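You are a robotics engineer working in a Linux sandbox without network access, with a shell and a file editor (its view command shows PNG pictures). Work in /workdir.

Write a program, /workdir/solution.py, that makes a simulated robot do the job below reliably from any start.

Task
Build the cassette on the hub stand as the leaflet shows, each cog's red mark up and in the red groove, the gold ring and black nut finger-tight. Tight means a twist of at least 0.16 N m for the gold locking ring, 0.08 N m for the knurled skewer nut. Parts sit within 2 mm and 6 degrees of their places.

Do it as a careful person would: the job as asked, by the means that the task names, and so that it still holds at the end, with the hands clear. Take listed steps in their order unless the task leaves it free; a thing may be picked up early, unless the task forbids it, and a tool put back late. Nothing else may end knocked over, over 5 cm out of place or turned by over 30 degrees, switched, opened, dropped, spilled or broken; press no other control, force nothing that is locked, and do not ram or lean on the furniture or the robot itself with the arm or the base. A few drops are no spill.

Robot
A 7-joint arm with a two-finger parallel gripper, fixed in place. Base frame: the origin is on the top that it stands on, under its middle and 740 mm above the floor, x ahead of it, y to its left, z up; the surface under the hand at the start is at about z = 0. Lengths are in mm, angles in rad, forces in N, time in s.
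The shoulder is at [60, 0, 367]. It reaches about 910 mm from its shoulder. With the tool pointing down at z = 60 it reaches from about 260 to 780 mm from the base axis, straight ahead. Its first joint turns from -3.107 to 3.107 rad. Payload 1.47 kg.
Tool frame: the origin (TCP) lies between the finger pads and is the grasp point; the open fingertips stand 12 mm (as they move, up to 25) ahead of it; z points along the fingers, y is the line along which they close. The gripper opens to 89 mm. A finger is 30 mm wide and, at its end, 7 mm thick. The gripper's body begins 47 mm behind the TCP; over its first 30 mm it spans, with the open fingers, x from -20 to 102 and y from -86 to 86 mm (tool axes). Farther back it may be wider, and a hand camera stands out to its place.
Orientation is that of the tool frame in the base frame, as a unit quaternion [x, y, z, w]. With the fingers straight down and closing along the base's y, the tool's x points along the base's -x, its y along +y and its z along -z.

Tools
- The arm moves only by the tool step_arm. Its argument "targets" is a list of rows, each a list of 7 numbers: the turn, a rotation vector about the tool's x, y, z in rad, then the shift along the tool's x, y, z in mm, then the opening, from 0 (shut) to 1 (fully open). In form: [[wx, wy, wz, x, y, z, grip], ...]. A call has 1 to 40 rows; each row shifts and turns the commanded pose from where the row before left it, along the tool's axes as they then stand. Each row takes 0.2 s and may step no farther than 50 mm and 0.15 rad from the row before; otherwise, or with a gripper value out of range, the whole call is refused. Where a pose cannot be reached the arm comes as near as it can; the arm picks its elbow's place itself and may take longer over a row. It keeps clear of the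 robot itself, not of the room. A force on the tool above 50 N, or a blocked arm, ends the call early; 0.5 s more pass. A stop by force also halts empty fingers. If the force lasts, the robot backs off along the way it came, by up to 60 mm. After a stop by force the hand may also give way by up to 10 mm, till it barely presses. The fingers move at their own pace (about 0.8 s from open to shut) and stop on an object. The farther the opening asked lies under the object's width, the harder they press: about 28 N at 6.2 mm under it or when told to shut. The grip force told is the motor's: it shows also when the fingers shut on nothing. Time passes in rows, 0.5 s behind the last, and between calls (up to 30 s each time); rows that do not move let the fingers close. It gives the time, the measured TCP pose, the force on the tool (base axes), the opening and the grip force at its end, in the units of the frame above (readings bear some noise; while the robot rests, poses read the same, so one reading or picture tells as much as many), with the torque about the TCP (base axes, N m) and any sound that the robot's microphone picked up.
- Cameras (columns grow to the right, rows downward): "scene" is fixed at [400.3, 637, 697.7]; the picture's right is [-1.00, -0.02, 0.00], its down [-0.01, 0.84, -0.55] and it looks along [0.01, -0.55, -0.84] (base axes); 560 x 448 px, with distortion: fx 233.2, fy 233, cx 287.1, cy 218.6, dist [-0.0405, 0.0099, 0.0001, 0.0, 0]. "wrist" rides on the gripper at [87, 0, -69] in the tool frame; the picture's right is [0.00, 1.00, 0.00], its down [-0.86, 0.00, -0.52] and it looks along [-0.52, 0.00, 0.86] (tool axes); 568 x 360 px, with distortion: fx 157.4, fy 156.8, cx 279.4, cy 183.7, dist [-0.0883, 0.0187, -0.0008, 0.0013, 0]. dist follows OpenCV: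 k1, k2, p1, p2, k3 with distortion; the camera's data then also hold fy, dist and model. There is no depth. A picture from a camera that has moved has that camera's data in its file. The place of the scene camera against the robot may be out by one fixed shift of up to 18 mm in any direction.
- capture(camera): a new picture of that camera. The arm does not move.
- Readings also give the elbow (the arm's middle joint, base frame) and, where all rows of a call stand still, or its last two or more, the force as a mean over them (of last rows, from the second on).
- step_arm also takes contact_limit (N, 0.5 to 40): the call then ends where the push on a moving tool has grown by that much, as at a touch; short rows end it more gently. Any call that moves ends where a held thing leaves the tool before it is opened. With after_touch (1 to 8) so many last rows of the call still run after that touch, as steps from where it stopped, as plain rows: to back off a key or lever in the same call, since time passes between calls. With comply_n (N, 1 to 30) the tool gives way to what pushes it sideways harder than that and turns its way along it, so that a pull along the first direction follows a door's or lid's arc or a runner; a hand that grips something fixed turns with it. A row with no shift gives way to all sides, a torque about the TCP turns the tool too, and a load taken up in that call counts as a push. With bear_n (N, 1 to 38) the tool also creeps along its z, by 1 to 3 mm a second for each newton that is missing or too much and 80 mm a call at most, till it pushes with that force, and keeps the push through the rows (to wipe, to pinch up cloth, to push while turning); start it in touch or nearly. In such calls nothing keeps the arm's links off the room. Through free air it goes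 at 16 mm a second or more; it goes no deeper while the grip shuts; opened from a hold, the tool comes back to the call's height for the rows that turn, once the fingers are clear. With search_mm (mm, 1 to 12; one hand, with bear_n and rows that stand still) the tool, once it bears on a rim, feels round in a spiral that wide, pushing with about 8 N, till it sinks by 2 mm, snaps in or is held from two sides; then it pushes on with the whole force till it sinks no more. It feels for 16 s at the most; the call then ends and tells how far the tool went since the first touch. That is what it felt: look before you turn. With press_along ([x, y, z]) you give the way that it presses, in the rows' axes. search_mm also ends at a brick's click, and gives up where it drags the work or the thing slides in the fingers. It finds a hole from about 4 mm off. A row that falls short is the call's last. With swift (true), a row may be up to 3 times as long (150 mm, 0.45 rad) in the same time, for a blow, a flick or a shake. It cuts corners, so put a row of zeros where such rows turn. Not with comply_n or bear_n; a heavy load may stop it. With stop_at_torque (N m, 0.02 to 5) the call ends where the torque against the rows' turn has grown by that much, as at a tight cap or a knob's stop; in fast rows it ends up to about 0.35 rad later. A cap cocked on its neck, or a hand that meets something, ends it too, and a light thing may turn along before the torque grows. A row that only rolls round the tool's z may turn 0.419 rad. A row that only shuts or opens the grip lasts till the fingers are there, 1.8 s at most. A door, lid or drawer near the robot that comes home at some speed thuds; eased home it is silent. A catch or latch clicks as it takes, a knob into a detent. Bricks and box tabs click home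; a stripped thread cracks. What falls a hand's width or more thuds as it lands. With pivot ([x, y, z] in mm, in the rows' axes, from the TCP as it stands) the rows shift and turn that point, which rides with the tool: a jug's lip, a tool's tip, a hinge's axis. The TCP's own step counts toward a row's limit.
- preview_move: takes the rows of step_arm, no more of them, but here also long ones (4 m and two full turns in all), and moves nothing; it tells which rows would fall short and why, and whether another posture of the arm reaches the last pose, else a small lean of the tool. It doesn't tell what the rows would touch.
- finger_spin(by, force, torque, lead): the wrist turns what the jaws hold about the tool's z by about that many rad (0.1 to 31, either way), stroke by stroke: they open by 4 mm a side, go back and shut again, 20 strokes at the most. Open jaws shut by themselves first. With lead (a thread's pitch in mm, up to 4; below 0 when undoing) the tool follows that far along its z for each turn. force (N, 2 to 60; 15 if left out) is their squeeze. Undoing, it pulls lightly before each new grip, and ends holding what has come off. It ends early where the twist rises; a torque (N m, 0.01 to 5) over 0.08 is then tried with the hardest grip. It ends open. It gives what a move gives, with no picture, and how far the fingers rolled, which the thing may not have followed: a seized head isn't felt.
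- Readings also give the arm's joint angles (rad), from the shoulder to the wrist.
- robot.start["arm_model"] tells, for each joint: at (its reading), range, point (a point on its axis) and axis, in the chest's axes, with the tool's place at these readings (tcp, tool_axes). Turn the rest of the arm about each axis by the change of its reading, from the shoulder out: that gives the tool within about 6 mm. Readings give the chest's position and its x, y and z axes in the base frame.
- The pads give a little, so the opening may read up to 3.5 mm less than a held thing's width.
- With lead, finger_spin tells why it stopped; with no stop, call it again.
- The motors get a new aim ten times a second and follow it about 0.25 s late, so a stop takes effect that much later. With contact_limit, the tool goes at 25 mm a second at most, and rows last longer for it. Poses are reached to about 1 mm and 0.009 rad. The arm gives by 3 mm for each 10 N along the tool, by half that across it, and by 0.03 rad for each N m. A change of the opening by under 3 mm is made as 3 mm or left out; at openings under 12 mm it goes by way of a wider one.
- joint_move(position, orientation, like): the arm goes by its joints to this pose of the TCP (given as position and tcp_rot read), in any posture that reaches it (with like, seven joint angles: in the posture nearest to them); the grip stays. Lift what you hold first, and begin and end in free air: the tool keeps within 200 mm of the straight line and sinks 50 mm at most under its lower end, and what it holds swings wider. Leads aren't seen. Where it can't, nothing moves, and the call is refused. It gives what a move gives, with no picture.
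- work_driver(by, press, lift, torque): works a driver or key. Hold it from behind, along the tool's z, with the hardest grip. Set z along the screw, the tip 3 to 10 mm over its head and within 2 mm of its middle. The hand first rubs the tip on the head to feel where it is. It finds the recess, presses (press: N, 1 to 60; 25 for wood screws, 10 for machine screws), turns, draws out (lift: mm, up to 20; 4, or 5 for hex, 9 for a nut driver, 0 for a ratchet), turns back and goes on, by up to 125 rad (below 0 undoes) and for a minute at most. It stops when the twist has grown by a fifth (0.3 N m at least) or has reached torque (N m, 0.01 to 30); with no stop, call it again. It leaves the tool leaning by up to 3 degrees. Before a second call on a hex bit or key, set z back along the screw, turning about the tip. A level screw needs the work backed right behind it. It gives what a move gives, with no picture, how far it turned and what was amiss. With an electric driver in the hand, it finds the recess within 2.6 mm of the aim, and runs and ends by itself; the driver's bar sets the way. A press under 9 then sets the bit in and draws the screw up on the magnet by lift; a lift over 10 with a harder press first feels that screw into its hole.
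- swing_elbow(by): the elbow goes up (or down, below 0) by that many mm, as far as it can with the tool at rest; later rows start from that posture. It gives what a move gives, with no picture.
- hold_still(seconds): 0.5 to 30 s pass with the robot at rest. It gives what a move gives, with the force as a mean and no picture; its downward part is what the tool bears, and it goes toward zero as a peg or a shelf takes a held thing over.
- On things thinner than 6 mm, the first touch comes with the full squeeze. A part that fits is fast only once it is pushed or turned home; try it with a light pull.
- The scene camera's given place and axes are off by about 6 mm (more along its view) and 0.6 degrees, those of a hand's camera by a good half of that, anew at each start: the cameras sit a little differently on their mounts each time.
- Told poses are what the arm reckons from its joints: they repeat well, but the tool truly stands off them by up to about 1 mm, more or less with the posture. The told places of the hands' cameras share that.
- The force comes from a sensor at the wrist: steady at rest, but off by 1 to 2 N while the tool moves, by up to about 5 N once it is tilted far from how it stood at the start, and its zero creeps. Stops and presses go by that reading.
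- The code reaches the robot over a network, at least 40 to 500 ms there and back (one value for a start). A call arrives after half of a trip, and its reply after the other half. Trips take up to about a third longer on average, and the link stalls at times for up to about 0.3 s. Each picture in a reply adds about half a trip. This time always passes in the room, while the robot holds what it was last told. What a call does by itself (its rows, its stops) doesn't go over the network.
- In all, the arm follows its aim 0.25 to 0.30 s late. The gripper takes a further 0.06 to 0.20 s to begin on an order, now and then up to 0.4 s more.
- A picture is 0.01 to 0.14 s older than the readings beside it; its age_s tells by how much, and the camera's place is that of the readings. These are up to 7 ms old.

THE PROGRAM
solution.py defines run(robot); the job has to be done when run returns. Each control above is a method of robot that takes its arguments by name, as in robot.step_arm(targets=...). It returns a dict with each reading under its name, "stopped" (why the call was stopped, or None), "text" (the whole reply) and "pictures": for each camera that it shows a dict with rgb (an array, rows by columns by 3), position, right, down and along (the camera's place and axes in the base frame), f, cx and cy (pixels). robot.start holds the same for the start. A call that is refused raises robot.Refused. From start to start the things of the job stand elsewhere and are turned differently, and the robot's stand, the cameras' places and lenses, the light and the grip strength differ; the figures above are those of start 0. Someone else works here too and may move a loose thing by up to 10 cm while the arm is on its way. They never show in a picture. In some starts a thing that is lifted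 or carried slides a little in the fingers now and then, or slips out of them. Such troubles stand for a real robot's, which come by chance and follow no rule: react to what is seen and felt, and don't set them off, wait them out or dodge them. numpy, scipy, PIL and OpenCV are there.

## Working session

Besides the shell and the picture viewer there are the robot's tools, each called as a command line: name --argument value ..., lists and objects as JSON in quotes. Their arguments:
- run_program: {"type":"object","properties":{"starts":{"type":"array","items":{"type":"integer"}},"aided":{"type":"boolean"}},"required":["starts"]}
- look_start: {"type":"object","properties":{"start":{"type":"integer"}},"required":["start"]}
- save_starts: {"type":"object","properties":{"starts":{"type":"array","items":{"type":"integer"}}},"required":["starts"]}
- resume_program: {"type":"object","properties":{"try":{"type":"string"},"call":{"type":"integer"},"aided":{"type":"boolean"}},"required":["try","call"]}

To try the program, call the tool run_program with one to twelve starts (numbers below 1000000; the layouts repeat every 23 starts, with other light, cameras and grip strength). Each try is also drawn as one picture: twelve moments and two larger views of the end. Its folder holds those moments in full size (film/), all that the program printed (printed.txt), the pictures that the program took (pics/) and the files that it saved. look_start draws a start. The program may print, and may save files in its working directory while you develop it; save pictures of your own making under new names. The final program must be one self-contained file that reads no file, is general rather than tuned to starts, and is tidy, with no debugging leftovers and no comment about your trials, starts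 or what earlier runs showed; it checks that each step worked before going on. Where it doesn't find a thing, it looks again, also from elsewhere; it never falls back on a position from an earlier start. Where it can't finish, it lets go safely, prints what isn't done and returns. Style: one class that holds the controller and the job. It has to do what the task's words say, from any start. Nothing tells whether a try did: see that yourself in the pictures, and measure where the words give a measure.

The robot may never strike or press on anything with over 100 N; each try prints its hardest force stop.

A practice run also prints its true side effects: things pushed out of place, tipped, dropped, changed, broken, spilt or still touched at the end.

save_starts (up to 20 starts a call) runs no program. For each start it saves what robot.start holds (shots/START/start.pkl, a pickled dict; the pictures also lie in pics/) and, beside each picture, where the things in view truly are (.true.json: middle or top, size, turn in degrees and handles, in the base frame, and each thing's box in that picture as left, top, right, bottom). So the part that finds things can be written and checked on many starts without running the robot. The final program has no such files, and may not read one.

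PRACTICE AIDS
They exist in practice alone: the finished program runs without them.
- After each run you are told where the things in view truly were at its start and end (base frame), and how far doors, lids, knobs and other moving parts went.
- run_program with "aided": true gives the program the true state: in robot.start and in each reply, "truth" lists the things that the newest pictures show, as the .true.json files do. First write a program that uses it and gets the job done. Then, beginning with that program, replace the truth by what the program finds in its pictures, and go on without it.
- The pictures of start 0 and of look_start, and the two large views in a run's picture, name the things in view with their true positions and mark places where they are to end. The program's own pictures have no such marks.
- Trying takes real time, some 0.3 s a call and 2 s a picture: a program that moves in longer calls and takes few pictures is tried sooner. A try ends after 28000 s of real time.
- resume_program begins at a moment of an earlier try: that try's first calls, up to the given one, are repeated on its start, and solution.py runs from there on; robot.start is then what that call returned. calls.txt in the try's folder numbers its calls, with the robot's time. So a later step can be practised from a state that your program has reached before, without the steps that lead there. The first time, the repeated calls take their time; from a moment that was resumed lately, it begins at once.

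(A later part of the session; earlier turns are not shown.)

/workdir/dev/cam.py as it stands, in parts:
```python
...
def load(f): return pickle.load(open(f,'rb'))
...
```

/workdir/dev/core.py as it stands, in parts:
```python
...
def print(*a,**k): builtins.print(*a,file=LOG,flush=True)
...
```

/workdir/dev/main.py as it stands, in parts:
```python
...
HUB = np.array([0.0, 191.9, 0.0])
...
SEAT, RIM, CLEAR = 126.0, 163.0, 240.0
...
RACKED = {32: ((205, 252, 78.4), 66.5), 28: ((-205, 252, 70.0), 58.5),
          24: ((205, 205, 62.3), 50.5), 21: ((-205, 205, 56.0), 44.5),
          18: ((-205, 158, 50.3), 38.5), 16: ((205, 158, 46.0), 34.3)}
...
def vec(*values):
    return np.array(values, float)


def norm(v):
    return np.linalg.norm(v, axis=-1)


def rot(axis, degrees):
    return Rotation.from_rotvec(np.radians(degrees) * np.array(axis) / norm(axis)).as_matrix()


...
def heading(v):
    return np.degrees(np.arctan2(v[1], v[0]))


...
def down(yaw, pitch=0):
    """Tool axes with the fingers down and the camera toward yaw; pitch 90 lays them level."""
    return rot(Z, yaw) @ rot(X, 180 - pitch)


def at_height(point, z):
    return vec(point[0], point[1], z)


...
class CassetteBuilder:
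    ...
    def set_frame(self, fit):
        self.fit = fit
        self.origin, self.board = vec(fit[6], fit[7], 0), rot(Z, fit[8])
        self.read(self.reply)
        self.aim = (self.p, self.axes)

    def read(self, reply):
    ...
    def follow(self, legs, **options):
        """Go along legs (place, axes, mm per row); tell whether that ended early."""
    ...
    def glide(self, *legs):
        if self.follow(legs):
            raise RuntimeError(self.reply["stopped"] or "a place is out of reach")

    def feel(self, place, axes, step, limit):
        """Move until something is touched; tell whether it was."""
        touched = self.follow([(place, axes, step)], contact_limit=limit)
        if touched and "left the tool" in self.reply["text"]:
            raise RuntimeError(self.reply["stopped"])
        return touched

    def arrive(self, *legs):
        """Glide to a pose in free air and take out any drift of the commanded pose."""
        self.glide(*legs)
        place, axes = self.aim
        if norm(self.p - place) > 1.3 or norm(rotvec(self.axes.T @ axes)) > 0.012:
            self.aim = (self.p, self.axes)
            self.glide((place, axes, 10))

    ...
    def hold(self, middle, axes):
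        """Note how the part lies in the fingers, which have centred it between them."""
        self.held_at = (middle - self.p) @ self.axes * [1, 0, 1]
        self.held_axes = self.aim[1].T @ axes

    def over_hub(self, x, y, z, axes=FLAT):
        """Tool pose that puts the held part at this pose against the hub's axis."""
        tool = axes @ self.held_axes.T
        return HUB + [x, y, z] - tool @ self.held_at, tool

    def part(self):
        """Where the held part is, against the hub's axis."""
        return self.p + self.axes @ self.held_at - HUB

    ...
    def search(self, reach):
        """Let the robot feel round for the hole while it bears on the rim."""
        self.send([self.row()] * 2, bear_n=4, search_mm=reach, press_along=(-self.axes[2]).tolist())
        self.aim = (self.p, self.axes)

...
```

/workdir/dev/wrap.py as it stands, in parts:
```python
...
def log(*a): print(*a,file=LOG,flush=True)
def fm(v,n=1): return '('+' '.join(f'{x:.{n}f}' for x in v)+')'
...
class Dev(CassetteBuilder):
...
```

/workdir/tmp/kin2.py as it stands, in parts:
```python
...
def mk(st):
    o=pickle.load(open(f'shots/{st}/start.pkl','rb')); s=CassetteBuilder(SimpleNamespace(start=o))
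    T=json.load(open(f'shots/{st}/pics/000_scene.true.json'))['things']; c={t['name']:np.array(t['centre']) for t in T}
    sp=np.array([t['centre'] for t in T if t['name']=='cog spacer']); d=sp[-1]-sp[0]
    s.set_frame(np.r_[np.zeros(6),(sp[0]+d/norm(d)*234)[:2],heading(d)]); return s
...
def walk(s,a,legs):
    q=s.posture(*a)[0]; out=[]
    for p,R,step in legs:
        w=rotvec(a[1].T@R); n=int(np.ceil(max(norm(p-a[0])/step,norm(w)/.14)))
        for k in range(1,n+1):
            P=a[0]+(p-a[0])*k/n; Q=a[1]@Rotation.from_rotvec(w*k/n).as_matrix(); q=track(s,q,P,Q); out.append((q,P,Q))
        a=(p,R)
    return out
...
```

```bash
cd /workdir && cat > dev/e2.py <<'E'

def run(robot):
    s=Dev(robot)
    fit,s.model=pickle.load(open('/workdir/runs/023_start44/state.pkl','rb')); s.set_frame(fit); s.opening=0
    axes=rot(Y,-10)@down(0); s.held_axes=axes.T@rot(Y,-5)@rot([0,-1,1],180); s.held_at=(HUB+[.2,0,212.2]-s.p)@s.axes*[1,0,1]
    s.aim=s.over_hub(0,0,212)
    s.glide((*s.over_hub(0,0,181),16)); F0=s.force
    for way in (X,-X,Y,-Y):
        s.glide((*s.over_hub(*(way*8)[:2],181),12))
        s.feel(*s.over_hub(*(way*22)[:2],181),2,2.5); a=s.part(); fa=s.force-F0
        s.glide((s.p+1.5*way,s.aim[1],1.5)); 
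        log('RES probe',way,fm(a),fm(fa),fm(s.part()),fm(s.force-F0))
    for e,dy,yaw in ((0,0,0),(1.5,0,0),(-1.5,0,0),(3,0,0),(-3,0,0),(0,0,4),(0,0,-4),(1,0,7)):
        t0=s.reply['time']
        A=rot(X,-10)@rot(Z,yaw); B=rot(X,-4)@rot(Z,yaw); out=[]
        def rec(n): out.append(n+fm(s.part())+fm(s.force-F0))
        s.arrive((*s.over_hub(e,dy+3,RIM+7,A),12))
        s.feel(*s.over_hub(e,dy+3,RIM-4,A),1.5,2.5); rec('A'); z=s.part()[2]
        s.glide((*s.over_hub(e,dy+3,z-1.5,A),1.5),(*s.over_hub(e,dy-1.5,z-2.5,A),1)); rec('B')
        x,y,z=s.part()
        s.glide((*s.over_hub(x,y,z-2,B),1)); rec('C')
        for turn in (0,-2.5,2.5,-5,5,-7.5):
            B=rot(X,-4)@rot(Z,yaw+turn)
            if turn: s.glide((*s.over_hub(x,y,z-2,B),1)); rec(f'T{turn}')
            s.feel(*s.over_hub(x,y,RIM-7,B),1.5,2.5); rec('D')
            if s.part()[2]<RIM-4: break
        log('RES',(e,dy,yaw),round(s.reply['time']-t0),*out)
        s.aim=(s.p,s.axes)
        for k in range(4):
            if not s.feel(s.p+(RIM+7-s.part()[2])*Z,s.aim[1],2,6): break
E
cat dev/main.py dev/wrap.py dev/e2.py > solution.py
```

```text
(no output)
```

resume_program --try "023_start44" --call 31 --aided true

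```text
start 44: the program ran to its end; ended at 296 s after 145 calls; force stops 0; side effects: cog is still touched; picture: runs/024_start44/film.png
truly, at the start (base frame, mm): cog spacer middle [334.0, 78.0, 24.0], turned 39.0 degrees; thirty two tooth cog middle [518.0, 550.0, 78.0], turned -141.0 degrees; cog spacer middle [395.0, 127.0, 24.0], turned 39.0 degrees; twenty eight tooth cog middle [199.0, 292.0, 70.0], turned -141.0 degrees; cog spacer middle [456.0, 176.0, 24.0], turned 39.0 degrees; twenty four tooth cog middle [547.0, 513.0, 62.0], turned -141.0 degrees; cog spacer middle [516.0, 225.0, 24.0], turned 39.0 degrees; twenty one tooth cog middle [228.0, 255.0, 56.0], turned -141.0 degrees; cog spacer middle [577.0, 274.0, 24.0], turned 39.0 degrees; eighteen tooth cog middle [258.0, 219.0, 50.0], turned -141.0 degrees; sixteen tooth cog middle [577.0, 477.0, 46.0], turned -141.0 degrees; fourteen tooth cog middle [622.0, 413.0, 21.0], turned 14.0 degrees; twelve tooth cog middle [311.0, 162.0, 22.0], turned 79.0 degrees; gold locking ring middle [399.0, 220.0, 25.0], turned 39.0 degrees; knurled skewer nut middle [530.0, 390.0, 22.0], turned -44.0 degrees; hub stand middle [396.0, 374.0, 101.0], turned 39.0 degrees
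truly, at the end (base frame, mm): cog spacer middle [334.0, 78.0, 24.0], turned 39.0 degrees; thirty two tooth cog middle [393.0, 374.0, 169.0], turned 48.0 degrees; cog spacer middle [395.0, 127.0, 24.0], turned 39.0 degrees; twenty eight tooth cog middle [198.0, 292.0, 70.0], turned -141.0 degrees; cog spacer middle [456.0, 176.0, 24.0], turned 39.0 degrees; twenty four tooth cog middle [547.0, 513.0, 62.0], turned -141.0 degrees; cog spacer middle [516.0, 225.0, 24.0], turned 39.0 degrees; twenty one tooth cog middle [228.0, 255.0, 56.0], turned -141.0 degrees; cog spacer middle [577.0, 274.0, 24.0], turned 39.0 degrees; eighteen tooth cog middle [258.0, 219.0, 50.0], turned -141.0 degrees; cog spacer middle [396.0, 373.0, 128.0], turned 38.0 degrees; twelve tooth cog middle [311.0, 161.0, 22.0], turned 79.0 degrees; gold locking ring middle [398.0, 220.0, 25.0], turned 39.0 degrees; knurled skewer nut middle [530.0, 390.0, 22.0], turned -44.0 degrees; hub stand middle [395.0, 373.0, 101.0], turned 38.0 degrees; cassette board middle [440.0, 320.0, 14.0], turned 39.0 degrees
```

```bash
cd /workdir; grep RES runs/024_start44/log.txt | sed 's/ \([A-DT]\)/\n      \1/g' | awk '{printf "%s%s", ($0 ~ /^RES/ || $0 ~ / T/) ? "\n" : " ", $0}' | sed 's/  */ /g'
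```

```text
RES probe [1. 0. 0.] (14.0 0.4 181.2) (-1.7 0.3 0.4) (14.2 0.2 180.7) (-3.4 0.4 1.2)
RES probe [-1. -0. -0.] (-16.0 -0.8 180.9) (0.7 -0.2 0.1) (-16.0 -0.5 180.9) (3.0 -0.4 0.5)
RES probe [0. 1. 0.] (0.3 14.3 180.7) (-0.1 -0.2 0.4) (0.1 14.3 181.3) (0.3 -1.8 0.1)
RES probe [-0. -1. -0.] (-1.0 -16.2 181.0) (-0.9 0.8 0.4) (-1.0 -16.1 181.2) (-1.0 2.6 -0.9)
RES (0, 0, 0) 26 A(0.8 2.9 163.9)(-0.2 0.2 1.0) B(-0.0 1.5 162.7)(0.1 4.8 4.2) C(0.0 1.0 162.9)(-1.2 -0.4 8.7) D(0.1 1.0 162.9)(0.3 0.2 3.5)
 T-2.5(-0.0 1.6 163.1)(1.0 -1.5 7.6) D(-0.1 1.6 163.1)(-0.1 -0.2 4.0)
 T2.5(-0.2 2.2 162.9)(-0.6 -0.8 7.6) D(-0.2 2.3 162.9)(-0.2 0.1 3.0)
 T-5(-0.2 1.0 162.6)(0.4 0.0 7.5) D(-0.4 1.0 162.7)(0.0 0.2 3.3)
 T5(0.1 0.6 162.5)(-1.5 -1.5 7.3) D(0.1 0.6 162.7)(0.2 -0.1 3.1)
 T-7.5(-0.2 1.0 163.1)(-0.8 -2.4 7.2) D(-0.3 1.2 163.0)(0.7 -1.6 3.6)
RES (1.5, 0, 0) 26 A(1.5 2.9 164.0)(0.1 -0.1 1.9) B(0.1 1.3 162.7)(-2.4 3.7 4.5) C(0.2 0.8 162.9)(-0.7 0.6 6.6) D(0.2 0.6 162.7)(-0.4 0.0 3.7)
 T-2.5(0.1 1.1 163.0)(1.1 -1.2 6.6) D(-0.0 1.2 163.0)(0.0 0.0 2.7)
 T2.5(-0.1 1.7 162.9)(-0.4 -0.7 7.4) D(-0.1 1.7 162.9)(0.3 0.0 2.9)
 T-5(0.1 1.6 163.2)(1.0 -0.5 7.3) D(-0.0 1.6 163.2)(0.0 0.0 2.9)
 T5(-0.2 1.7 163.1)(-1.4 -0.0 7.0) D(-0.2 1.9 163.3)(-0.1 -0.0 3.8)
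 T-7.5(-0.3 0.8 162.9)(-0.5 -0.2 7.5) D(-0.3 0.9 162.9)(-0.1 0.7 2.9)
RES (-1.5, 0, 0) 24 A(-0.7 3.0 163.3)(0.3 0.1 2.1) B(-0.8 1.9 163.0)(3.3 4.2 4.4) C(-1.0 1.5 163.5)(-0.2 -1.7 5.9) D(-1.1 1.4 163.6)(0.2 -0.1 2.7)
 T-2.5(-0.8 2.6 163.4)(-0.7 -1.4 7.2) D(-0.9 2.7 163.5)(0.2 0.1 3.5)
 T2.5(-0.7 1.5 163.4)(-0.9 -0.7 7.2) D(-0.7 1.5 163.4)(0.1 0.0 3.8)
 T-5(-0.4 3.1 163.4)(1.3 1.4 8.2) D(-0.5 3.0 163.6)(0.3 0.2 3.2)
 T5(-0.5 0.7 163.3)(0.6 -1.1 7.0) D(-0.4 0.7 163.3)(0.2 0.6 2.9)
 T-7.5(-1.2 3.8 163.4)(1.0 1.2 7.8) D(-1.5 3.7 163.5)(-0.2 1.3 3.9)
RES (3, 0, 0) 26 A(2.5 4.1 164.3)(-0.2 0.3 1.8) B(2.0 3.3 163.6)(-2.8 5.8 5.7) C(2.3 2.4 163.8)(-1.1 -0.5 6.1) D(2.3 2.3 163.8)(-0.2 0.7 3.1)
 T-2.5(2.6 3.2 163.7)(-0.6 -1.8 6.8) D(2.6 3.3 163.7)(-0.1 0.1 3.0)
 T2.5(1.8 5.2 163.8)(0.1 0.4 6.4) D(1.7 5.1 163.8)(-0.9 1.0 3.6)
 T-5(2.0 2.2 163.6)(-0.1 0.5 7.0) D(2.0 2.0 163.6)(0.5 0.8 3.8)
 T5(1.6 4.1 163.4)(-1.0 0.8 7.7) D(1.5 4.2 163.4)(-0.2 0.3 4.4)
 T-7.5(2.6 2.1 163.7)(-1.5 0.3 7.1) D(2.6 1.9 164.0)(-0.0 0.8 2.9)
RES (-3, 0, 0) 26 A(-2.4 4.5 164.2)(1.3 0.7 1.1) B(-4.0 1.3 165.4)(2.0 5.0 4.4) C(-4.8 0.9 164.4)(1.8 1.5 3.1) D(-5.1 1.1 164.4)(0.3 0.3 3.2)
 T-2.5(-4.4 1.3 164.3)(-1.2 1.2 4.9) D(-4.4 1.2 164.1)(0.1 0.3 2.8)
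 T2.5(-3.5 0.2 164.4)(-1.2 -0.8 5.4) D(-3.6 0.2 164.5)(-0.5 0.2 2.8)
 T-5(-4.6 2.3 164.2)(-1.1 -0.0 5.4) D(-4.6 2.2 164.1)(-0.5 0.4 4.1)
 T5(-2.9 0.4 164.3)(0.1 -0.3 5.8) D(-2.8 0.5 164.3)(-0.4 0.7 3.0)
 T-7.5(-4.8 2.5 164.3)(0.0 0.6 4.8) D(-4.9 2.4 164.3)(0.1 0.6 1.8)
RES (0, 0, 4) 26 A(0.1 3.1 163.3)(-0.5 -0.1 2.1) B(0.0 1.1 162.4)(0.1 2.7 6.8) C(0.3 0.7 162.9)(-1.4 -0.6 9.3) D(0.2 0.6 162.9)(-0.4 -0.0 4.2)
 T-2.5(0.2 1.3 163.2)(0.7 -1.1 6.6) D(0.1 1.3 163.3)(-0.5 -0.4 3.5)
 T2.5(-0.0 1.6 163.1)(-0.1 -0.7 9.6) D(-0.0 1.6 163.2)(-0.2 0.3 3.7)
 T-5(0.3 0.7 163.2)(-0.5 -0.5 9.2) D(0.1 0.6 163.2)(0.2 0.4 3.7)
 T5(-0.1 1.0 162.9)(-2.1 -0.7 10.5) D(0.1 1.0 162.9)(-0.4 0.0 4.6)
 T-7.5(-0.3 1.4 163.2)(1.8 -0.6 7.4) D(-0.3 1.3 163.1)(-0.0 0.1 3.0)
RES (0, 0, -4) 25 A(-0.3 3.4 163.4)(0.0 0.0 0.6) B(-0.6 0.8 162.5)(0.6 4.4 4.4) C(-0.3 0.4 163.0)(0.8 0.9 7.2) D(-0.1 0.1 162.9)(0.2 0.5 3.0)
 T-2.5(-0.1 0.2 162.9)(1.3 -0.5 6.7) D(-0.2 0.2 162.9)(-0.2 -0.1 2.8)
 T2.5(-0.4 -0.1 162.5)(2.2 -1.3 6.6) D(-0.4 -0.1 162.5)(0.6 -1.6 3.1)
 T-5(2.2 0.1 163.6)(7.7 -2.9 6.9) D(2.0 0.4 162.8)(1.1 -0.9 2.8)
 T5(-0.9 -0.4 161.7)(-1.8 -3.0 5.3) D(-0.9 0.1 160.7)(-0.5 -0.4 0.7)
 T-7.5(2.5 -0.6 161.4)(6.8 -2.8 -0.6) D(2.5 -0.5 161.2)(0.6 -0.6 0.3)
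RES (1, 0, 7) 26 A(1.5 3.3 163.7)(1.3 0.6 1.3) B(1.2 2.3 163.4)(4.2 7.1 3.4) C(0.9 1.8 163.8)(0.3 0.3 5.3) D(0.6 1.7 163.9)(0.4 0.2 3.3)
 T-2.5(0.9 2.5 163.7)(-1.2 -0.7 7.6) D(0.8 2.5 163.7)(-0.3 0.5 4.0)
 T2.5(1.6 1.8 163.3)(-1.1 -0.5 7.5) D(1.6 1.8 163.3)(-0.3 0.5 3.2)
 T-5(1.7 4.1 163.2)(0.9 1.1 7.3) D(1.7 3.7 163.3)(2.1 2.1 4.0)
 T5(1.6 1.0 163.5)(1.5 0.9 7.4) D(1.7 1.0 163.6)(0.7 1.0 4.9)
 T-7.5(2.2 4.1 163.2)(4.3 3.1 8.2) D(2.2 3.6 163.3)(2.7 1.6 3.8)
```

```bash
cd /workdir
cat > dev/e2.py <<'E'

def run(robot):
    s=Dev(robot)
    fit,s.model=pickle.load(open('/workdir/runs/023_start44/state.pkl','rb')); s.set_frame(fit); s.opening=0
    axes=rot(Y,-10)@down(0); s.held_axes=axes.T@rot(Y,-5)@rot([0,-1,1],180); s.held_at=(HUB+[1.1,.6,212.2]-s.p)@s.axes*[1,0,1]
    s.aim=s.over_hub(.9,.6,212)
    s.glide((*s.over_hub(0,0,181),16)); F0=s.force
    out=[]
    for a in (-90,-80,-70,-60,-10,0,10,20,70,80,90,180):
        way=rot(Z,a)@X
        s.follow([(*s.over_hub(*(way*11.5)[:2],181),5),(*s.over_hub(*(way*20)[:2],181),2.2)],contact_limit=2.5); q=s.part()
        out.append(f'{heading(q):.0f}:{norm(q[:2]):.1f}')
    log('RES skewer',*out); out=[]
    s.glide((*s.over_hub(0,0,181),16),(*s.over_hub(0,0,166.3),8))
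    for a in (0,-10,-20,-80,-90,-100,-160,-170,180):
        way=rot(Z,a)@X
        s.follow([(*s.over_hub(*(way*6)[:2],166.3),5),(*s.over_hub(*(way*15)[:2],166.3),2.2)],contact_limit=2.5); q=s.part()
        out.append(f'{heading(q):.0f}:{norm(q[:2]):.1f}@{q[2]:.1f}')
    log('RES nut',*out)
    rng=np.random.default_rng(1)
    for yaw,n,sp in ((0,16,.6),(2,8,.3),(-2,8,.3),(4,6,.3),(-4,6,.3)):
        out=[]; A=rot(Z,yaw); c=np.zeros(2)
        s.arrive((*s.over_hub(0,0,167,A),5))
        for k in range(n):
            t=rng.uniform(-sp,sp,2)
            s.follow([(at_height(s.aim[0],167),s.aim[1],3),(*s.over_hub(*(t+c),167,A),5),(*s.over_hub(*(t+c),160.5,A),3.3)])
            q=s.part(); c+=.6*(t-q[:2])
            out.append(fm([*q,heading((s.axes@s.held_axes)[:,0]),(s.force-F0)[2]]))
        log('RES yaw',yaw,*out)
        s.follow([(at_height(s.aim[0],167),s.aim[1],3)])
E
cat dev/main.py dev/wrap.py dev/e2.py > solution.py
```

```text
(no output)
```

resume_program --try "023_start44" --call 31 --aided true

```text
start 44: the program ran to its end; ended at 194 s after 77 calls; force stops 0; side effects: cog is still touched; picture: runs/025_start44/film.png
truly, at the start (base frame, mm): cog spacer middle [334.0, 78.0, 24.0], turned 39.0 degrees; thirty two tooth cog middle [518.0, 550.0, 78.0], turned -141.0 degrees; cog spacer middle [395.0, 127.0, 24.0], turned 39.0 degrees; twenty eight tooth cog middle [199.0, 292.0, 70.0], turned -141.0 degrees; cog spacer middle [456.0, 176.0, 24.0], turned 39.0 degrees; twenty four tooth cog middle [547.0, 513.0, 62.0], turned -141.0 degrees; cog spacer middle [516.0, 225.0, 24.0], turned 39.0 degrees; twenty one tooth cog middle [228.0, 255.0, 56.0], turned -141.0 degrees; cog spacer middle [577.0, 274.0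, 24.0], turned 39.0 degrees; eighteen tooth cog middle [258.0, 219.0, 50.0], turned -141.0 degrees; sixteen tooth cog middle [577.0, 477.0, 46.0], turned -141.0 degrees; fourteen tooth cog middle [622.0, 413.0, 21.0], turned 14.0 degrees; twelve tooth cog middle [311.0, 162.0, 22.0], turned 79.0 degrees; gold locking ring middle [399.0, 220.0, 25.0], turned 39.0 degrees; knurled skewer nut middle [530.0, 390.0, 22.0], turned -44.0 degrees; hub stand middle [396.0, 374.0, 101.0], turned 39.0 degrees
truly, at the end (base frame, mm): cog spacer middle [334.0, 78.0, 24.0], turned 39.0 degrees; thirty two tooth cog middle [395.0, 373.0, 166.0], turned 36.0 degrees; cog spacer middle [395.0, 127.0, 24.0], turned 39.0 degrees; twenty eight tooth cog middle [199.0, 292.0, 70.0], turned -141.0 degrees; cog spacer middle [456.0, 176.0, 24.0], turned 39.0 degrees; twenty four tooth cog middle [547.0, 513.0, 62.0], turned -141.0 degrees; cog spacer middle [516.0, 225.0, 24.0], turned 39.0 degrees; twenty one tooth cog middle [228.0, 255.0, 56.0], turned -141.0 degrees; eighteen tooth cog middle [258.0, 219.0, 50.0], turned -141.0 degrees; cog spacer middle [396.0, 375.0, 128.0], turned 39.0 degrees; twelve tooth cog middle [311.0, 162.0, 22.0], turned 79.0 degrees; gold locking ring middle [399.0, 220.0, 25.0], turned 39.0 degrees; knurled skewer nut middle [530.0, 390.0, 22.0], turned -44.0 degrees; hub stand middle [396.0, 374.0, 101.0], turned 39.0 degrees; cassette board middle [440.0, 320.0, 14.0], turned 39.0 degrees; cassette leaflet middle [282.0, 628.0, 133.0], turned 49.0 degrees
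```

```bash
cd /workdir; grep RES runs/025_start44/log.txt
```

```text
RES skewer -90:15.4 -80:14.0 -70:14.1 -59:14.3 -9:16.7 -3:15.0 14:15.0 18:15.5 71:15.4 79:15.2 90:14.8 -179:15.0
RES nut 3:8.8@166.8 -9:9.1@165.6 -22:8.7@165.8 -79:7.5@166.8 -92:8.1@166.4 -98:7.4@166.2 -160:7.2@166.8 -173:7.7@166.0 -177:7.9@166.2
RES yaw 0 (0.2 0.7 163.5 0.0 5.7) (-0.2 0.5 163.6 0.2 6.0) (0.2 -0.1 163.5 0.2 5.8) (0.2 -0.1 163.5 0.3 5.5) (0.2 -0.2 163.5 0.3 4.8) (0.2 -0.2 163.5 0.3 5.3) (0.1 0.6 163.8 0.3 6.2) (-0.0 -0.4 163.7 0.3 5.7) (-1.1 -0.3 163.9 0.3 6.5) (-0.3 0.2 163.6 0.3 5.6) (0.1 -0.9 163.5 0.3 6.1) (0.7 0.2 160.8 -0.0 0.8) (0.1 0.8 163.5 0.4 6.1) (0.4 -0.7 163.5 0.4 5.8) (-0.5 1.4 164.1 0.3 6.4) (-0.4 -1.1 163.7 0.3 5.8)
RES yaw 2 (0.7 0.4 162.8 1.9 4.8) (0.2 0.0 163.7 2.1 6.5) (0.1 -0.2 163.7 2.1 6.1) (0.1 -0.4 163.7 2.1 5.8) (-0.6 0.6 164.1 2.2 6.4) (1.2 0.4 162.5 1.9 4.4) (-0.2 0.1 163.8 2.1 6.5) (0.0 0.2 163.8 2.1 5.8)
RES yaw -2 (0.8 0.4 162.1 -1.8 2.4) (0.0 -0.1 163.6 -1.7 5.3) (-0.1 0.6 163.9 -1.7 6.4) (-0.5 -0.9 163.7 -1.9 5.3) (1.1 0.2 162.2 -1.9 3.5) (-0.3 0.0 163.7 -1.7 5.0) (-0.1 -0.1 163.6 -1.7 5.3) (0.0 0.2 163.7 -1.7 5.5)
RES yaw 4 (1.0 0.2 162.7 3.9 5.0) (-0.1 -0.1 163.7 4.2 6.3) (0.9 0.1 163.0 4.1 5.0) (-0.5 -0.2 163.8 4.3 5.7) (-0.5 -0.4 163.8 4.3 5.9) (0.3 -0.0 163.5 4.1 5.0)
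RES yaw -4 (0.7 -0.0 163.3 -3.6 5.8) (0.3 0.6 164.0 -3.5 6.3) (0.2 -0.2 163.7 -3.4 6.4) (-0.4 -0.2 163.7 -3.4 6.3) (1.3 -0.1 162.8 -3.7 4.4) (0.1 -0.1 163.6 -3.7 6.1)
```

```bash
cd /workdir && python3 - <<'E'
import re,glob
for f in sorted(glob.glob('runs/023_*/log.txt')):
    L=open(f).read().split('\n'); tag=''; out=[]
    for i,l in enumerate(L):
        if l.startswith('=='): tag=re.sub(r'\D','',l) or l[3:]
        if '/search' in l:
            p=L[i-1]; g=lambda l:re.search(r'[HP]\((.*?)\)',l).group(1); t=lambda l:int(re.search(r'(\d+)s',l).group(1))
            n=next((x for x in L[i+1:i+3] if re.match(r'\d',x)),'')
            out.append(f"{tag}: {g(p)} > {g(l)} {t(l)-t(p)}s {re.sub(r'the tool went.*','',l.split(' g ')[1])[4:60].strip()}")
    print(f[14:16],' | '.join(out))
E
sed -n '/== the 32/,/== spacer 2/p' runs/023_start35/log.txt | tail -9 | cut -c1-200
```

```text
35 32: 0.1 -0.2 163.6 > -2.6 -1.0 162.3 11s STOP | 28: -0.3 0.3 163.4 > -3.7 0.4 142.6 9s STOP | 24: -0.2 -0.1 163.5 > -3.1 -0.2 147.9 7s STOP | 16: -3.4 -0.0 163.0 > -3.9 -0.1 161.6 6s STOP | 14: 0.3 0.1 163.9 > 0.5 0.6 159.9 6s STOP | the nut: 0.0 0.3 188.5 > -1.6 0.4 179.9 4s STOP
36 32: 0.6 -0.1 163.8 > 0.5 -1.3 129.3 16s STOP | 16: -0.3 -0.4 162.7 > -0.8 -0.6 162.3 8s STOP | 14: 0.2 0.8 164.0 > -0.1 -0.4 157.7 4s STOP | 12: 1.1 0.4 166.8 > -0.0 -0.7 162.4 9s STOP
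37 16: 0.0 0.7 162.7 > 0.4 0.7 162.3 6s STOP
38 18: 0.0 -0.1 164.5 > -0.5 -0.6 158.4 4s STOP | 16: -0.6 0.2 163.5 > -1.4 -7.2 163.7 17s  | 14: -1.0 -0.7 167.7 > 0.1 5.2 165.4 17s  | 12: 1.0 -1.3 173.5 > 3.7 0.8 172.5 17s 
39 32: 0.1 -0.2 163.1 > -0.5 1.1 130.2 9s STOP | 24: -0.4 1.4 163.5 > 0.1 0.0 148.5 6s STOP | 16: -0.1 -0.3 162.9 > 0.2 0.3 161.7 6s STOP
40 28: 0.3 0.2 162.9 > -0.4 0.7 142.9 5s STOP | 16: -0.7 0.7 162.4 > -0.9 0.1 162.7 17s STOP
41 32: 0.4 0.3 167.1 > -6.6 2.8 163.1 16s STOP | 28: 0.2 -0.2 167.0 > -10.1 -3.2 163.7 14s  | 24: 0.5 0.0 173.3 > 3.3 1.8 172.2 17s  | 21: 1.3 0.2 176.8 > 3.8 1.9 177.1 16s  | 18: 0.8 -0.1 173.8 > 2.9 -3.9 179.1 17s  | 16: 1.0 0.4 175.3 > 0.2 -5.4 170.2 17s  | 12: -3.0 4.3 190.3 > 4.8 200.1 205.2 17s  | the nut: 0.3 0.3 188.8 > 3.8 1.5 182.4 6s STOP
43 32: -0.0 -0.3 164.3 > -0.9 0.1 129.8 8s STOP | 28: -0.9 0.0 162.8 > -0.4 -0.2 144.6 11s STOP | 16: -0.6 0.7 162.9 > -1.0 -6.7 162.0 17s  | 14: -1.5 -0.3 168.8 > -4.8 3.5 166.0 17s  | 12: -0.6 0.8 175.2 > -1.8 4.5 169.7 7s STOP
44 32: 0.1 -0.4 162.8 > 0.5 -0.7 130.3 21s  | 28: -0.3 -0.3 163.1 > -0.4 -0.4 143.3 9s STOP | 24: -0.2 -0.5 162.5 > -1.0 -0.5 148.9 12s STOP | 18: -0.4 -0.3 162.9 > -0.1 -0.4 157.2 18s  | 16: -1.2 -0.7 163.7 > -0.4 -0.0 162.6 7s STOP
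47 28: -0.1 0.2 164.3 > -0.6 -0.5 143.9 6s STOP | 16: -0.2 -0.3 162.5 > -1.1 -0.5 162.4 6s STOP
53 16: -0.2 -0.4 163.6 > -0.2 0.2 162.3 5s STOP | 12: 0.7 0.7 167.2 > -0.4 0.2 162.9 8s STOP
54 32: -0.1 -0.3 163.3 > -0.5 0.5 129.2 11s STOP | 28: 0.0 -0.2 163.2 > -1.6 1.1 142.4 7s STOP | 24: -0.5 0.3 163.2 > -1.4 1.2 148.0 4s STOP | 16: -1.2 0.7 162.3 > -0.6 1.0 161.3 17s  | 12: 0.4 0.5 166.9 > -0.4 0.1 162.8 7s STOP | the nut: 0.2 -0.2 187.2 > -0.2 -0.1 179.9 7s STOP
38 86s build H(-2.6 -1.0 162.2) e(0.0 0.0 -0.1) F(-0.0 0.4 0.2)  g 30.1 
39 89s build P(-0.2 30.4 260.7) e(-0.2 0.4 0.7) F(-0.1 0.5 0.3)  g 30.1 
40 92s build/jump P(0.2 60.6 260.3)  F(0.3 0.1 0.0)  g 30.1 
41 94s build/grip P(0.3 60.2 260.0) e(0.3 0.2 0.0) F(0.3 0.2 0.1)  g 88.3 
   at twelve tooth cog (-201.8 80.1 22.0) 40 0
   at knurled skewer nut (-125.2 224.8 22.0) -1 0
   at twelve tooth cog (-201.8 80.1 22.0) 40 0
44 98s build/jump P(-0.2 59.7 259.7) e(-0.2 -0.3 -0.3) F(0.2 0.4 0.1)  g 88.3 
== spacer 2
```

```bash
cd /workdir
python3 - <<'E'
import re,glob,numpy as np
R={}
for f in sorted(glob.glob('runs/023_*/log.txt')):
    for blk in open(f).read().split('== ')[1:]:
        if not blk.startswith('spacer'): continue
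        k=int(blk[7]); ts=[l for l in blk.split('\n') if 'thread_spacer' in l]
        v=[[float(x) for x in re.search(r'[HP]\((.*?)\)',l).group(1).split()]+[float(x) for x in re.search(r'F\((.*?)\)',l).group(1).split()] for l in ts]
        if f[14:16]=='41':
            if k==1: print(blk[-1300:])
            continue
        if len(v)==5: R.setdefault(k,[]).append(v)
np.set_printoptions(suppress=True,linewidth=200)
for k in (1,3,6,7):
    a=np.array(R[k]); print(k,len(a))
    for i in range(5): print('  ',a[:,i].min(0),a[:,i].max(0))
E
```

```text
spacer 1
13 18s pick_lying P(230.0 0.4 66.8) e(0.6 0.4 1.4) F(0.3 -0.1 0.3)  g 54.0 
14 18s pick_lying P(229.0 -0.4 64.7) e(-0.5 -0.4 -0.7) F(0.2 -0.3 0.2)  g 54.0 
15 20s pick_lying/feel P(228.8 -0.1 38.8) e(-0.7 -0.1 -1.6) F(-0.3 -0.2 0.0)  g 54.0 
16 22s pick_lying/grip P(229.3 -0.6 39.6) e(-0.2 -0.6 -0.8) F(-0.7 -0.7 1.3)  g 41.2 
17 26s carry H(-0.6 0.1 174.3) e(-0.5 0.1 -0.7) F(0.3 -0.1 0.0)  g 40.8 
   TRUE cog spacer (-2.2 0.3 177.0) yaw -8.2 tilt 2 [175.0, 180.0] mine (-0.6 0.1 174.3)
SLID spacer 1 tool (-0.9 -0.2 -3.1) yaw -8.2 tilt 2
19 27s thread_spacer H(-1.9 2.1 164.2) e(0.3 -0.3 1.7) F(-1.3 -0.1 4.7)  g 40.8 
20 29s thread_spacer H(-1.6 0.3 163.9) e(0.6 2.6 1.7) F(-0.8 3.8 5.6)  g 40.8 
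21 30s thread_spacer H(2.2 0.5 164.1) e(0.0 -0.2 1.9) F(-1.8 -0.4 5.3)  g 40.8 
22 33s thread_spacer H(2.2 1.4 163.1) e(0.3 0.8 3.4) F(-4.4 1.0 8.5)  g 40.8 
23 34s thread_spacer/feel H(2.0 1.0 162.7)  F(-0.7 0.7 1.3)  g 40.8 STOP
24 35s let_go/grip H(2.0 0.9 162.6) e(-0.0 -0.1 -0.1) F(0.3 -0.1 0.4)  g 48.8 
25 36s let_go H(2.2 0.7 227.0) e(0.2 -0.3 0.6) F(-0.4 -0.2 0.0)  g 48.8 
   TRUE cog spacer (-3.2 1.3 158.0) yaw -15.2 tilt 41 [143.0, 174.0] mine (2.2 0.7 227.0)

1 11
   [ -2.    2.3 164.1  -1.7  -0.6   2. ] [ -0.7   3.  165.2   0.5   0.8   4.5]
   [ -2.2  -1.6 162.   -0.9   2.    0.2] [ -0.8  -0.1 164.3   2.4   4.8   3. ]
   [ -1.1  -0.6 161.1  -7.3  -0.   -0.5] [  0.9   0.4 163.2  -2.5   1.7   2.9]
   [ -0.6  -0.5 159.6  -1.7  -0.2  -0.4] [  1.2   0.5 161.9  -0.2   2.5   2.1]
   [ -0.9  -0.6 130.8  -0.8  -0.2  -0.2] [  1.2   0.6 160.6   0.3   0.6   0.8]
3 11
   [ -1.5   1.7 164.5  -2.6  -0.5   3.3] [ -0.8   3.1 165.3  -0.5   0.7   6.3]
   [ -1.8  -1.1 161.4   0.4   1.9  -1.4] [ -0.8  -0.1 163.6   2.1   4.    2.4]
   [ -1.2  -0.6 161.2  -6.6  -0.8  -0.6] [  0.8   0.4 162.7  -2.8   1.8   3. ]
   [ -1.   -0.9 159.7  -1.9  -0.5  -0.7] [  1.1   0.6 161.1  -0.    2.2   1.2]
   [ -1.   -0.7 141.5  -0.4  -0.3   0.1] [  1.1   0.5 161.    0.2   0.5   1.2]
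6 11
   [  1.8   1.9 162.6  -2.7  -0.5   2.3] [  3.2   3.4 165.5  -0.1   0.8   6.8]
   [  1.1  -1.1 161.1  -2.4   1.7  -0.4] [  2.    0.3 163.2   0.3   4.1   3.1]
   [ -1.7  -0.6 160.7   2.6   0.2  -2.8] [  0.3   0.4 163.8   7.5   1.8  -0.3]
   [ -1.7  -0.6 158.3   0.4  -0.5  -0.6] [  0.3   0.5 161.3   2.6   0.8   0.9]
   [ -1.9  -0.6 154.6  -0.6  -0.5   0.6] [  0.7   0.6 157.4   0.8   0.4   1.3]
7 11
   [  2.2   2.  163.7  -2.9  -0.9   2.3] [  5.3   3.3 170.3   0.5   0.5  13.5]
   [  0.8  -1.5 161.6  -2.7   1.1   0.7] [  3.8  -0.2 170.7   1.1   4.    4.4]
   [ -1.7  -1.  161.7   1.6  -0.7  -1.9] [  0.3   0.5 170.8   4.9   2.4   4.1]
   [ -2.2  -0.5 159.7  -3.8  -1.   -0.4] [  0.4   0.8 169.6   2.    3.    8.6]
   [ -1.3  -0.6 157.   -0.6  -0.3  -0.3] [  0.3   0.9 169.6   2.2   2.7   1.6]
```

```bash
cd /workdir && grep -l finger_spin runs/*/calls.txt; grep -n "finger_spin" dev/*.py | cut -c1-200; for r in 022_start23 022_start26; do grep -h -i -E "rolled|spin" runs/$r/log.txt | cut -c1-330 | head -8; done; python3 - <<'E'
import re,glob
for f in sorted(glob.glob('runs/023_*/log.txt')):
    t=open(f).read(); b=t.split('== the gold ring')[1].split('==')[0]
    fl=re.findall(r'stack_height/feel H\(\S+ \S+ (\S+)\)',t)
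    L=[re.search(r'H\(\S+ \S+ (\S+)\).*F\(\S+ \S+ (\S+)\) T(\S+) q7 (\S+) g (\S+)',l) for l in b.split('\n')]
    L=[m.groups() for m in L if m and abs(float(m.group(3)))>0.13]
    print(f[14:16],fl[-1:],' '.join(f'{z[2:]}/{T[-2:]}/{g[1:]}' for z,F,T,q,g in L[-14:]), 'TR' if 'TROUBLE' in b else '')
E
```

```text
runs/020_start3/calls.txt
runs/020_start6/calls.txt
runs/021_start31/calls.txt
dev/job.py:62:        s.take(s.robot.finger_spin(**k)); s.aim=(s.p,s.R); s.opening=s.gap; s.show(' spin',s.off); print(s.q)
35 ['168.4'] 9.9/18/9.1 9.9/15/9.1 9.9/19/9.1 9.9/23/9.1 9.9/27/9.1 0.3/15/8.8 0.3/24/8.8 0.3/24/8.8 0.3/27/8.8 0.3/26/8.8 0.3/25/8.8 0.3/27/8.8 0.3/33/9.1 0.3/32/9.1 TR
36 ['168.1'] 9.4/19/9.2 9.4/20/9.2 9.4/20/9.2 9.3/21/9.2 9.3/24/9.2 9.3/24/9.2 9.8/19/8.9 9.7/20/8.9 9.7/25/8.9 9.7/27/8.9 9.7/30/9.2 9.7/30/9.2 9.7/29/9.2 9.7/35/9.2 TR
37 ['168.7'] 0.2/18/9.2 0.2/22/9.2 0.2/24/9.2 0.2/14/9.2 1.2/15/8.9 1.2/27/8.9 1.2/27/8.9 1.2/24/9.2 1.2/28/9.2 1.1/33/9.2 1.1/27/9.2 1.1/34/9.2 1.1/36/9.2 0.9/27/9.2 
38 ['177.1']  TR
39 ['165.5'] 7.9/26/9.2 
40 ['169.3'] 0.1/17/9.1 0.1/19/9.1 0.1/20/9.1 0.0/23/9.1 1.0/22/9.1 1.0/24/8.9 0.9/26/8.9 0.9/24/9.1 0.9/29/9.1 0.9/29/9.1 0.8/25/9.1 0.8/21/9.1 0.8/15/9.1 0.9/25/9.1 
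41 ['194.4']  TR
43 ['179.8']  TR
44 ['169.2'] 1.0/22/9.2 1.0/17/9.2 1.0/18/9.2 1.0/18/8.9 1.0/24/8.9 1.0/27/8.9 1.0/31/8.9 1.3/23/9.2 
47 ['169.0'] 0.0/31/8.9 0.0/32/8.9 0.0/35/9.2 0.0/37/9.2 0.2/17/9.2 0.2/26/8.9 0.1/31/8.9 0.1/28/8.9 0.1/29/9.2 0.1/30/9.2 0.0/35/9.2 0.0/24/9.2 0.0/19/9.2 0.3/34/8.9 
53 ['168.7'] 0.3/21/8.8 0.3/22/9.2 0.3/27/9.2 0.2/27/9.2 0.2/28/9.2 0.7/20/9.2 0.6/29/8.8 0.6/34/9.2 0.6/30/9.2 0.6/25/9.2 0.6/19/9.2 0.5/22/8.8 0.5/32/9.2 0.4/23/9.2 
54 ['169.1'] 0.0/32/9.4 0.0/25/9.4 0.0/19/9.4 0.0/17/8.6 9.9/25/9.4 0.0/17/9.4 0.0/22/8.6 0.0/27/8.6 0.0/28/9.4 0.0/30/9.4 0.0/27/9.4 9.9/32/9.4 9.9/21/9.4 9.9/16/9.4 TR
```

```bash
cd /workdir && cat tmp/kin2.py; grep -h -B2 -A1 "out of reach" runs/023_start37/log.txt | head -8 | cut -c1-260
```

```text
exec(open('dev/main.py').read())
import pickle,json
np.set_printoptions(suppress=True,linewidth=200)
def mk(st):
    o=pickle.load(open(f'shots/{st}/start.pkl','rb')); s=CassetteBuilder(SimpleNamespace(start=o))
    T=json.load(open(f'shots/{st}/pics/000_scene.true.json'))['things']; c={t['name']:np.array(t['centre']) for t in T}
    sp=np.array([t['centre'] for t in T if t['name']=='cog spacer']); d=sp[-1]-sp[0]
    s.set_frame(np.r_[np.zeros(6),(sp[0]+d/norm(d)*234)[:2],heading(d)]); return s
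def track(s,q,place,axes):
    place,axes=s.origin+s.board@place,s.board@axes
    for k in range(6):
        tip,tool,d,p=s.forward(q); e=np.r_[(place-tip)/300,rotvec(axes@tool.T)]; J=np.r_[np.cross(d,tip-p).T/300,d.T]
        q=q+J.T@np.linalg.solve(J@J.T+1e-4*np.eye(6),e)
    return q
def walk(s,a,legs):
    q=s.posture(*a)[0]; out=[]
    for p,R,step in legs:
        w=rotvec(a[1].T@R); n=int(np.ceil(max(norm(p-a[0])/step,norm(w)/.14)))
        for k in range(1,n+1):
            P=a[0]+(p-a[0])*k/n; Q=a[1]@Rotation.from_rotvec(w*k/n).as_matrix(); q=track(s,q,P,Q); out.append((q,P,Q))
        a=(p,R)
    return out
HAND=np.array([[x,y,z] for x in(-20,40,102) for y in(-55,0,55) for z in(-47,-77)]+[[x,0,25] for x in(-15,15)]+[[115,0,-90]],float)
if __name__=='__main__':
  for st in (0,1,3,4,7,8,9,14,18):
    s=mk(st); line=[]
    for n in (32,28,16):
        C=vec(*RACKED[n][0]); r=RACKED[n][1]; R=rot(Y,-10 if C[0]>0 else -5)@down(0); P=C-R[:,2]*50
        s.p=P; s.axes=R; s.aim=(P,R); s.hold(C,rot(Y,-5)@rot([0,-1,1],180))
        o=walk(s,(P,R),[(at_height(P,250),R,40),*s.turn_over(np.sign(C[0])),(*s.over_hub(0,0,222),45)])
        q=np.array([a[0] for a in o]); cl=999
        for _,p,Q in o:
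            pts=p+np.r_[HAND,s.held_at+(spokes(32)*r)@s.held_axes.T]@Q.T
            cl=min(cl,np.hypot(norm((pts-HUB)[:,:2]),np.maximum(pts[:,2]-190,0)).min())
        line.append(f'{n}: n{len(o)} q4 {q[:,3].min():.2f} q6 {q[:,5].min():.1f},{q[:,5].max():.1f} q7 {q[:,6].max():.1f} hub {cl:.0f}')
    le=[]
    for C,yaw in ((PEGS[0],0),(PEGS[1],0),(vec(200,80,21),-12),(PEGS[6],0)):
        le.append(next((l for l in range(0,31,3) if s.posture(C-(down(yaw)@rot(Y,l))[:,2]*19+25*Z,down(yaw)@rot(Y,l))[1]),None))
    print(st,' | '.join(line),le)
  print(np.array(s.model['range']))
34 61s release_cog/feel H(-0.1 -0.1 130.2) e(-0.0 -0.1 3.9) F(-0.5 -0.4 0.8)  g 1.4 STOP
35 62s release_cog H(-0.3 -0.4 134.1) e(-0.2 -0.2 0.1) F(-0.3 -0.5 -0.1)  g 7.9 
36 64s release_cog P(7.8 98.9 134.3)  F(-0.1 -0.0 0.6)  g 7.9  out of reach, approached as far as the arm can: row 4 (row 4: the arm is stretched; short by 6.0 mm and 0.0 rad)
TROUBLE a place is out of reach
37 66s build P(7.8 99.2 134.3) e(-0.0 0.3 0.0) F(-0.3 -0.1 0.4)  g 29.9 
38 66s build P(7.0 98.8 134.1)  F(-0.0 -0.4 0.3)  g 29.9  out of reach, approached as far as the arm can: row 1 (row 1: the arm is stretched; short by 11.0 mm and 0.0 rad)
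39 69s build/jump P(-0.2 60.2 259.7)  F(-0.5 0.2 0.1)  g 29.9 
--
```

```bash
cd /workdir && sed -i 's/q=s.posture(\*a)\[0\]/q=s.posture(*a)/' tmp/kin2.py && cat > tmp/t3.py <<'E'
__name__='x'
exec(open('tmp/kin2.py').read())
for st in range(23):
    s=mk(st); C=vec(*RACKED[32][0]); R=rot(Y,-10)@down(0); P=C-R[:,2]*50
    s.p=P; s.axes=R; s.aim=(P,R); s.hold(C,rot(Y,-5)@rot([0,-1,1],180))
    a=s.over_hub(0,0,212); p,A=s.over_hub(0,0,134)
    f=lambda legs:fm(np.array([x[0] for x in walk(s,a,legs)]))
    fm=lambda q:f'{q[:,3].min():.2f},{q[:,5].max():.1f},{q[:,6].max():.1f}'
    out=p-A[:,2]*48
    print(st,(-s.origin@s.board)[:2].round(),round(s.fit[8]),f([(p,A,10)]),f([(p,A,10),(out,A,10)]),f([(p,A,10),(out-20*X,A,10)]),f([(p,A,10),(out-20*X,rot(Z,-8)@A,10),(vec(-50,60,220),rot(Z,-8)@A,20)]),f([(*s.over_hub(0,-7,130,rot(Z,10)),10)]))
print(np.array(s.model['range']).T)
E
python3 tmp/t3.py
```

```text
0 [-547.  132.] 41 1.49,1.8,2.1 1.36,1.9,2.1 1.45,1.9,2.1 1.49,1.9,2.1 1.18,2.0,2.2
1 [-553.  217.] -1 1.17,2.0,2.2 0.89,2.1,2.3 1.04,2.1,2.2 1.17,2.1,2.2 0.66,2.2,2.3
2 [-537.   86.] -4 1.60,1.8,2.1 1.48,1.9,2.1 1.57,1.9,2.1 1.60,1.9,2.1 1.33,1.9,2.1
3 [-568.  143.] 3 1.35,1.9,2.2 1.17,2.0,2.2 1.28,2.0,2.2 1.35,2.0,2.2 0.98,2.0,2.2
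4 [-502.  -78.] 2 1.91,1.6,2.0 1.87,1.7,2.0 1.91,1.7,2.0 1.91,1.7,2.0 1.70,1.7,2.0
5 [-511.  219.] 4 1.39,2.0,2.1 1.18,2.1,2.1 1.28,2.1,2.1 1.39,2.1,2.1 1.07,2.1,2.1
6 [-540.   72.] -5 1.61,1.8,2.1 1.50,1.9,2.1 1.58,1.9,2.1 1.61,1.9,2.1 1.34,1.9,2.1
7 [-557.  165.] 50 1.35,1.9,2.2 1.19,1.9,2.2 1.30,1.9,2.2 1.35,1.9,2.2 0.98,2.0,2.2
8 [-574.  218.] -4 1.02,2.0,2.3 0.64,2.2,2.4 0.86,2.1,2.3 1.02,2.1,2.3 -0.03,2.3,2.7
9 [-561.  169.] 38 1.34,1.9,2.2 1.17,2.0,2.2 1.28,2.0,2.2 1.34,2.0,2.2 0.96,2.0,2.2
10 [-558.   81.] 3 1.53,1.8,2.1 1.41,1.9,2.1 1.50,1.9,2.1 1.53,1.9,2.1 1.23,1.9,2.1
11 [-533.  215.] 4 1.30,2.0,2.1 1.08,2.1,2.2 1.19,2.1,2.1 1.30,2.1,2.1 0.93,2.1,2.2
12 [-558.   64.] 0 1.56,1.8,2.1 1.44,1.9,2.1 1.54,1.9,2.1 1.56,1.9,2.1 1.27,1.9,2.1
13 [-540.   95.] -6 1.57,1.8,2.1 1.44,1.9,2.1 1.52,1.9,2.1 1.57,1.9,2.1 1.28,1.9,2.1
14 [-514.  328.] 41 0.96,2.1,2.2 0.05,2.4,2.6 0.68,2.3,2.3 0.96,2.2,2.2 -0.20,2.4,2.7
15 [-569.   72.] -2 1.49,1.8,2.1 1.37,1.9,2.1 1.46,1.9,2.1 1.49,1.9,2.1 1.18,1.9,2.2
16 [-508.  132.] 6 1.65,1.9,2.0 1.51,1.9,2.0 1.59,1.9,2.0 1.65,1.9,2.0 1.39,1.9,2.0
17 [-500.  232.] 39 1.45,2.0,2.1 1.25,2.0,2.1 1.35,2.0,2.1 1.45,2.0,2.1 1.14,2.1,2.1
18 [-571.  199.] 3 1.15,2.0,2.2 0.89,2.1,2.3 1.04,2.1,2.2 1.15,2.1,2.2 0.59,2.2,2.4
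19 [-531.  233.] 1 1.23,2.0,2.2 0.97,2.1,2.2 1.09,2.1,2.2 1.23,2.1,2.2 0.81,2.2,2.2
20 [-544.  170.] -2 1.38,2.0,2.1 1.19,2.0,2.1 1.29,2.0,2.1 1.38,2.0,2.1 1.03,2.1,2.2
21 [-543.  149.] 39 1.47,1.9,2.1 1.33,1.9,2.1 1.43,1.9,2.1 1.47,1.9,2.1 1.16,2.0,2.2
22 [-554.  142.] -4 1.40,1.9,2.1 1.23,2.0,2.1 1.33,2.0,2.1 1.40,2.0,2.1 1.06,2.0,2.2
[[-3.05433 -2.02458 -3.05433 -0.05236 -3.05433 -1.65806 -3.05433]
 [ 3.05433  2.05949  3.05433  3.15905  3.05433  3.10669  3.05433]]
```

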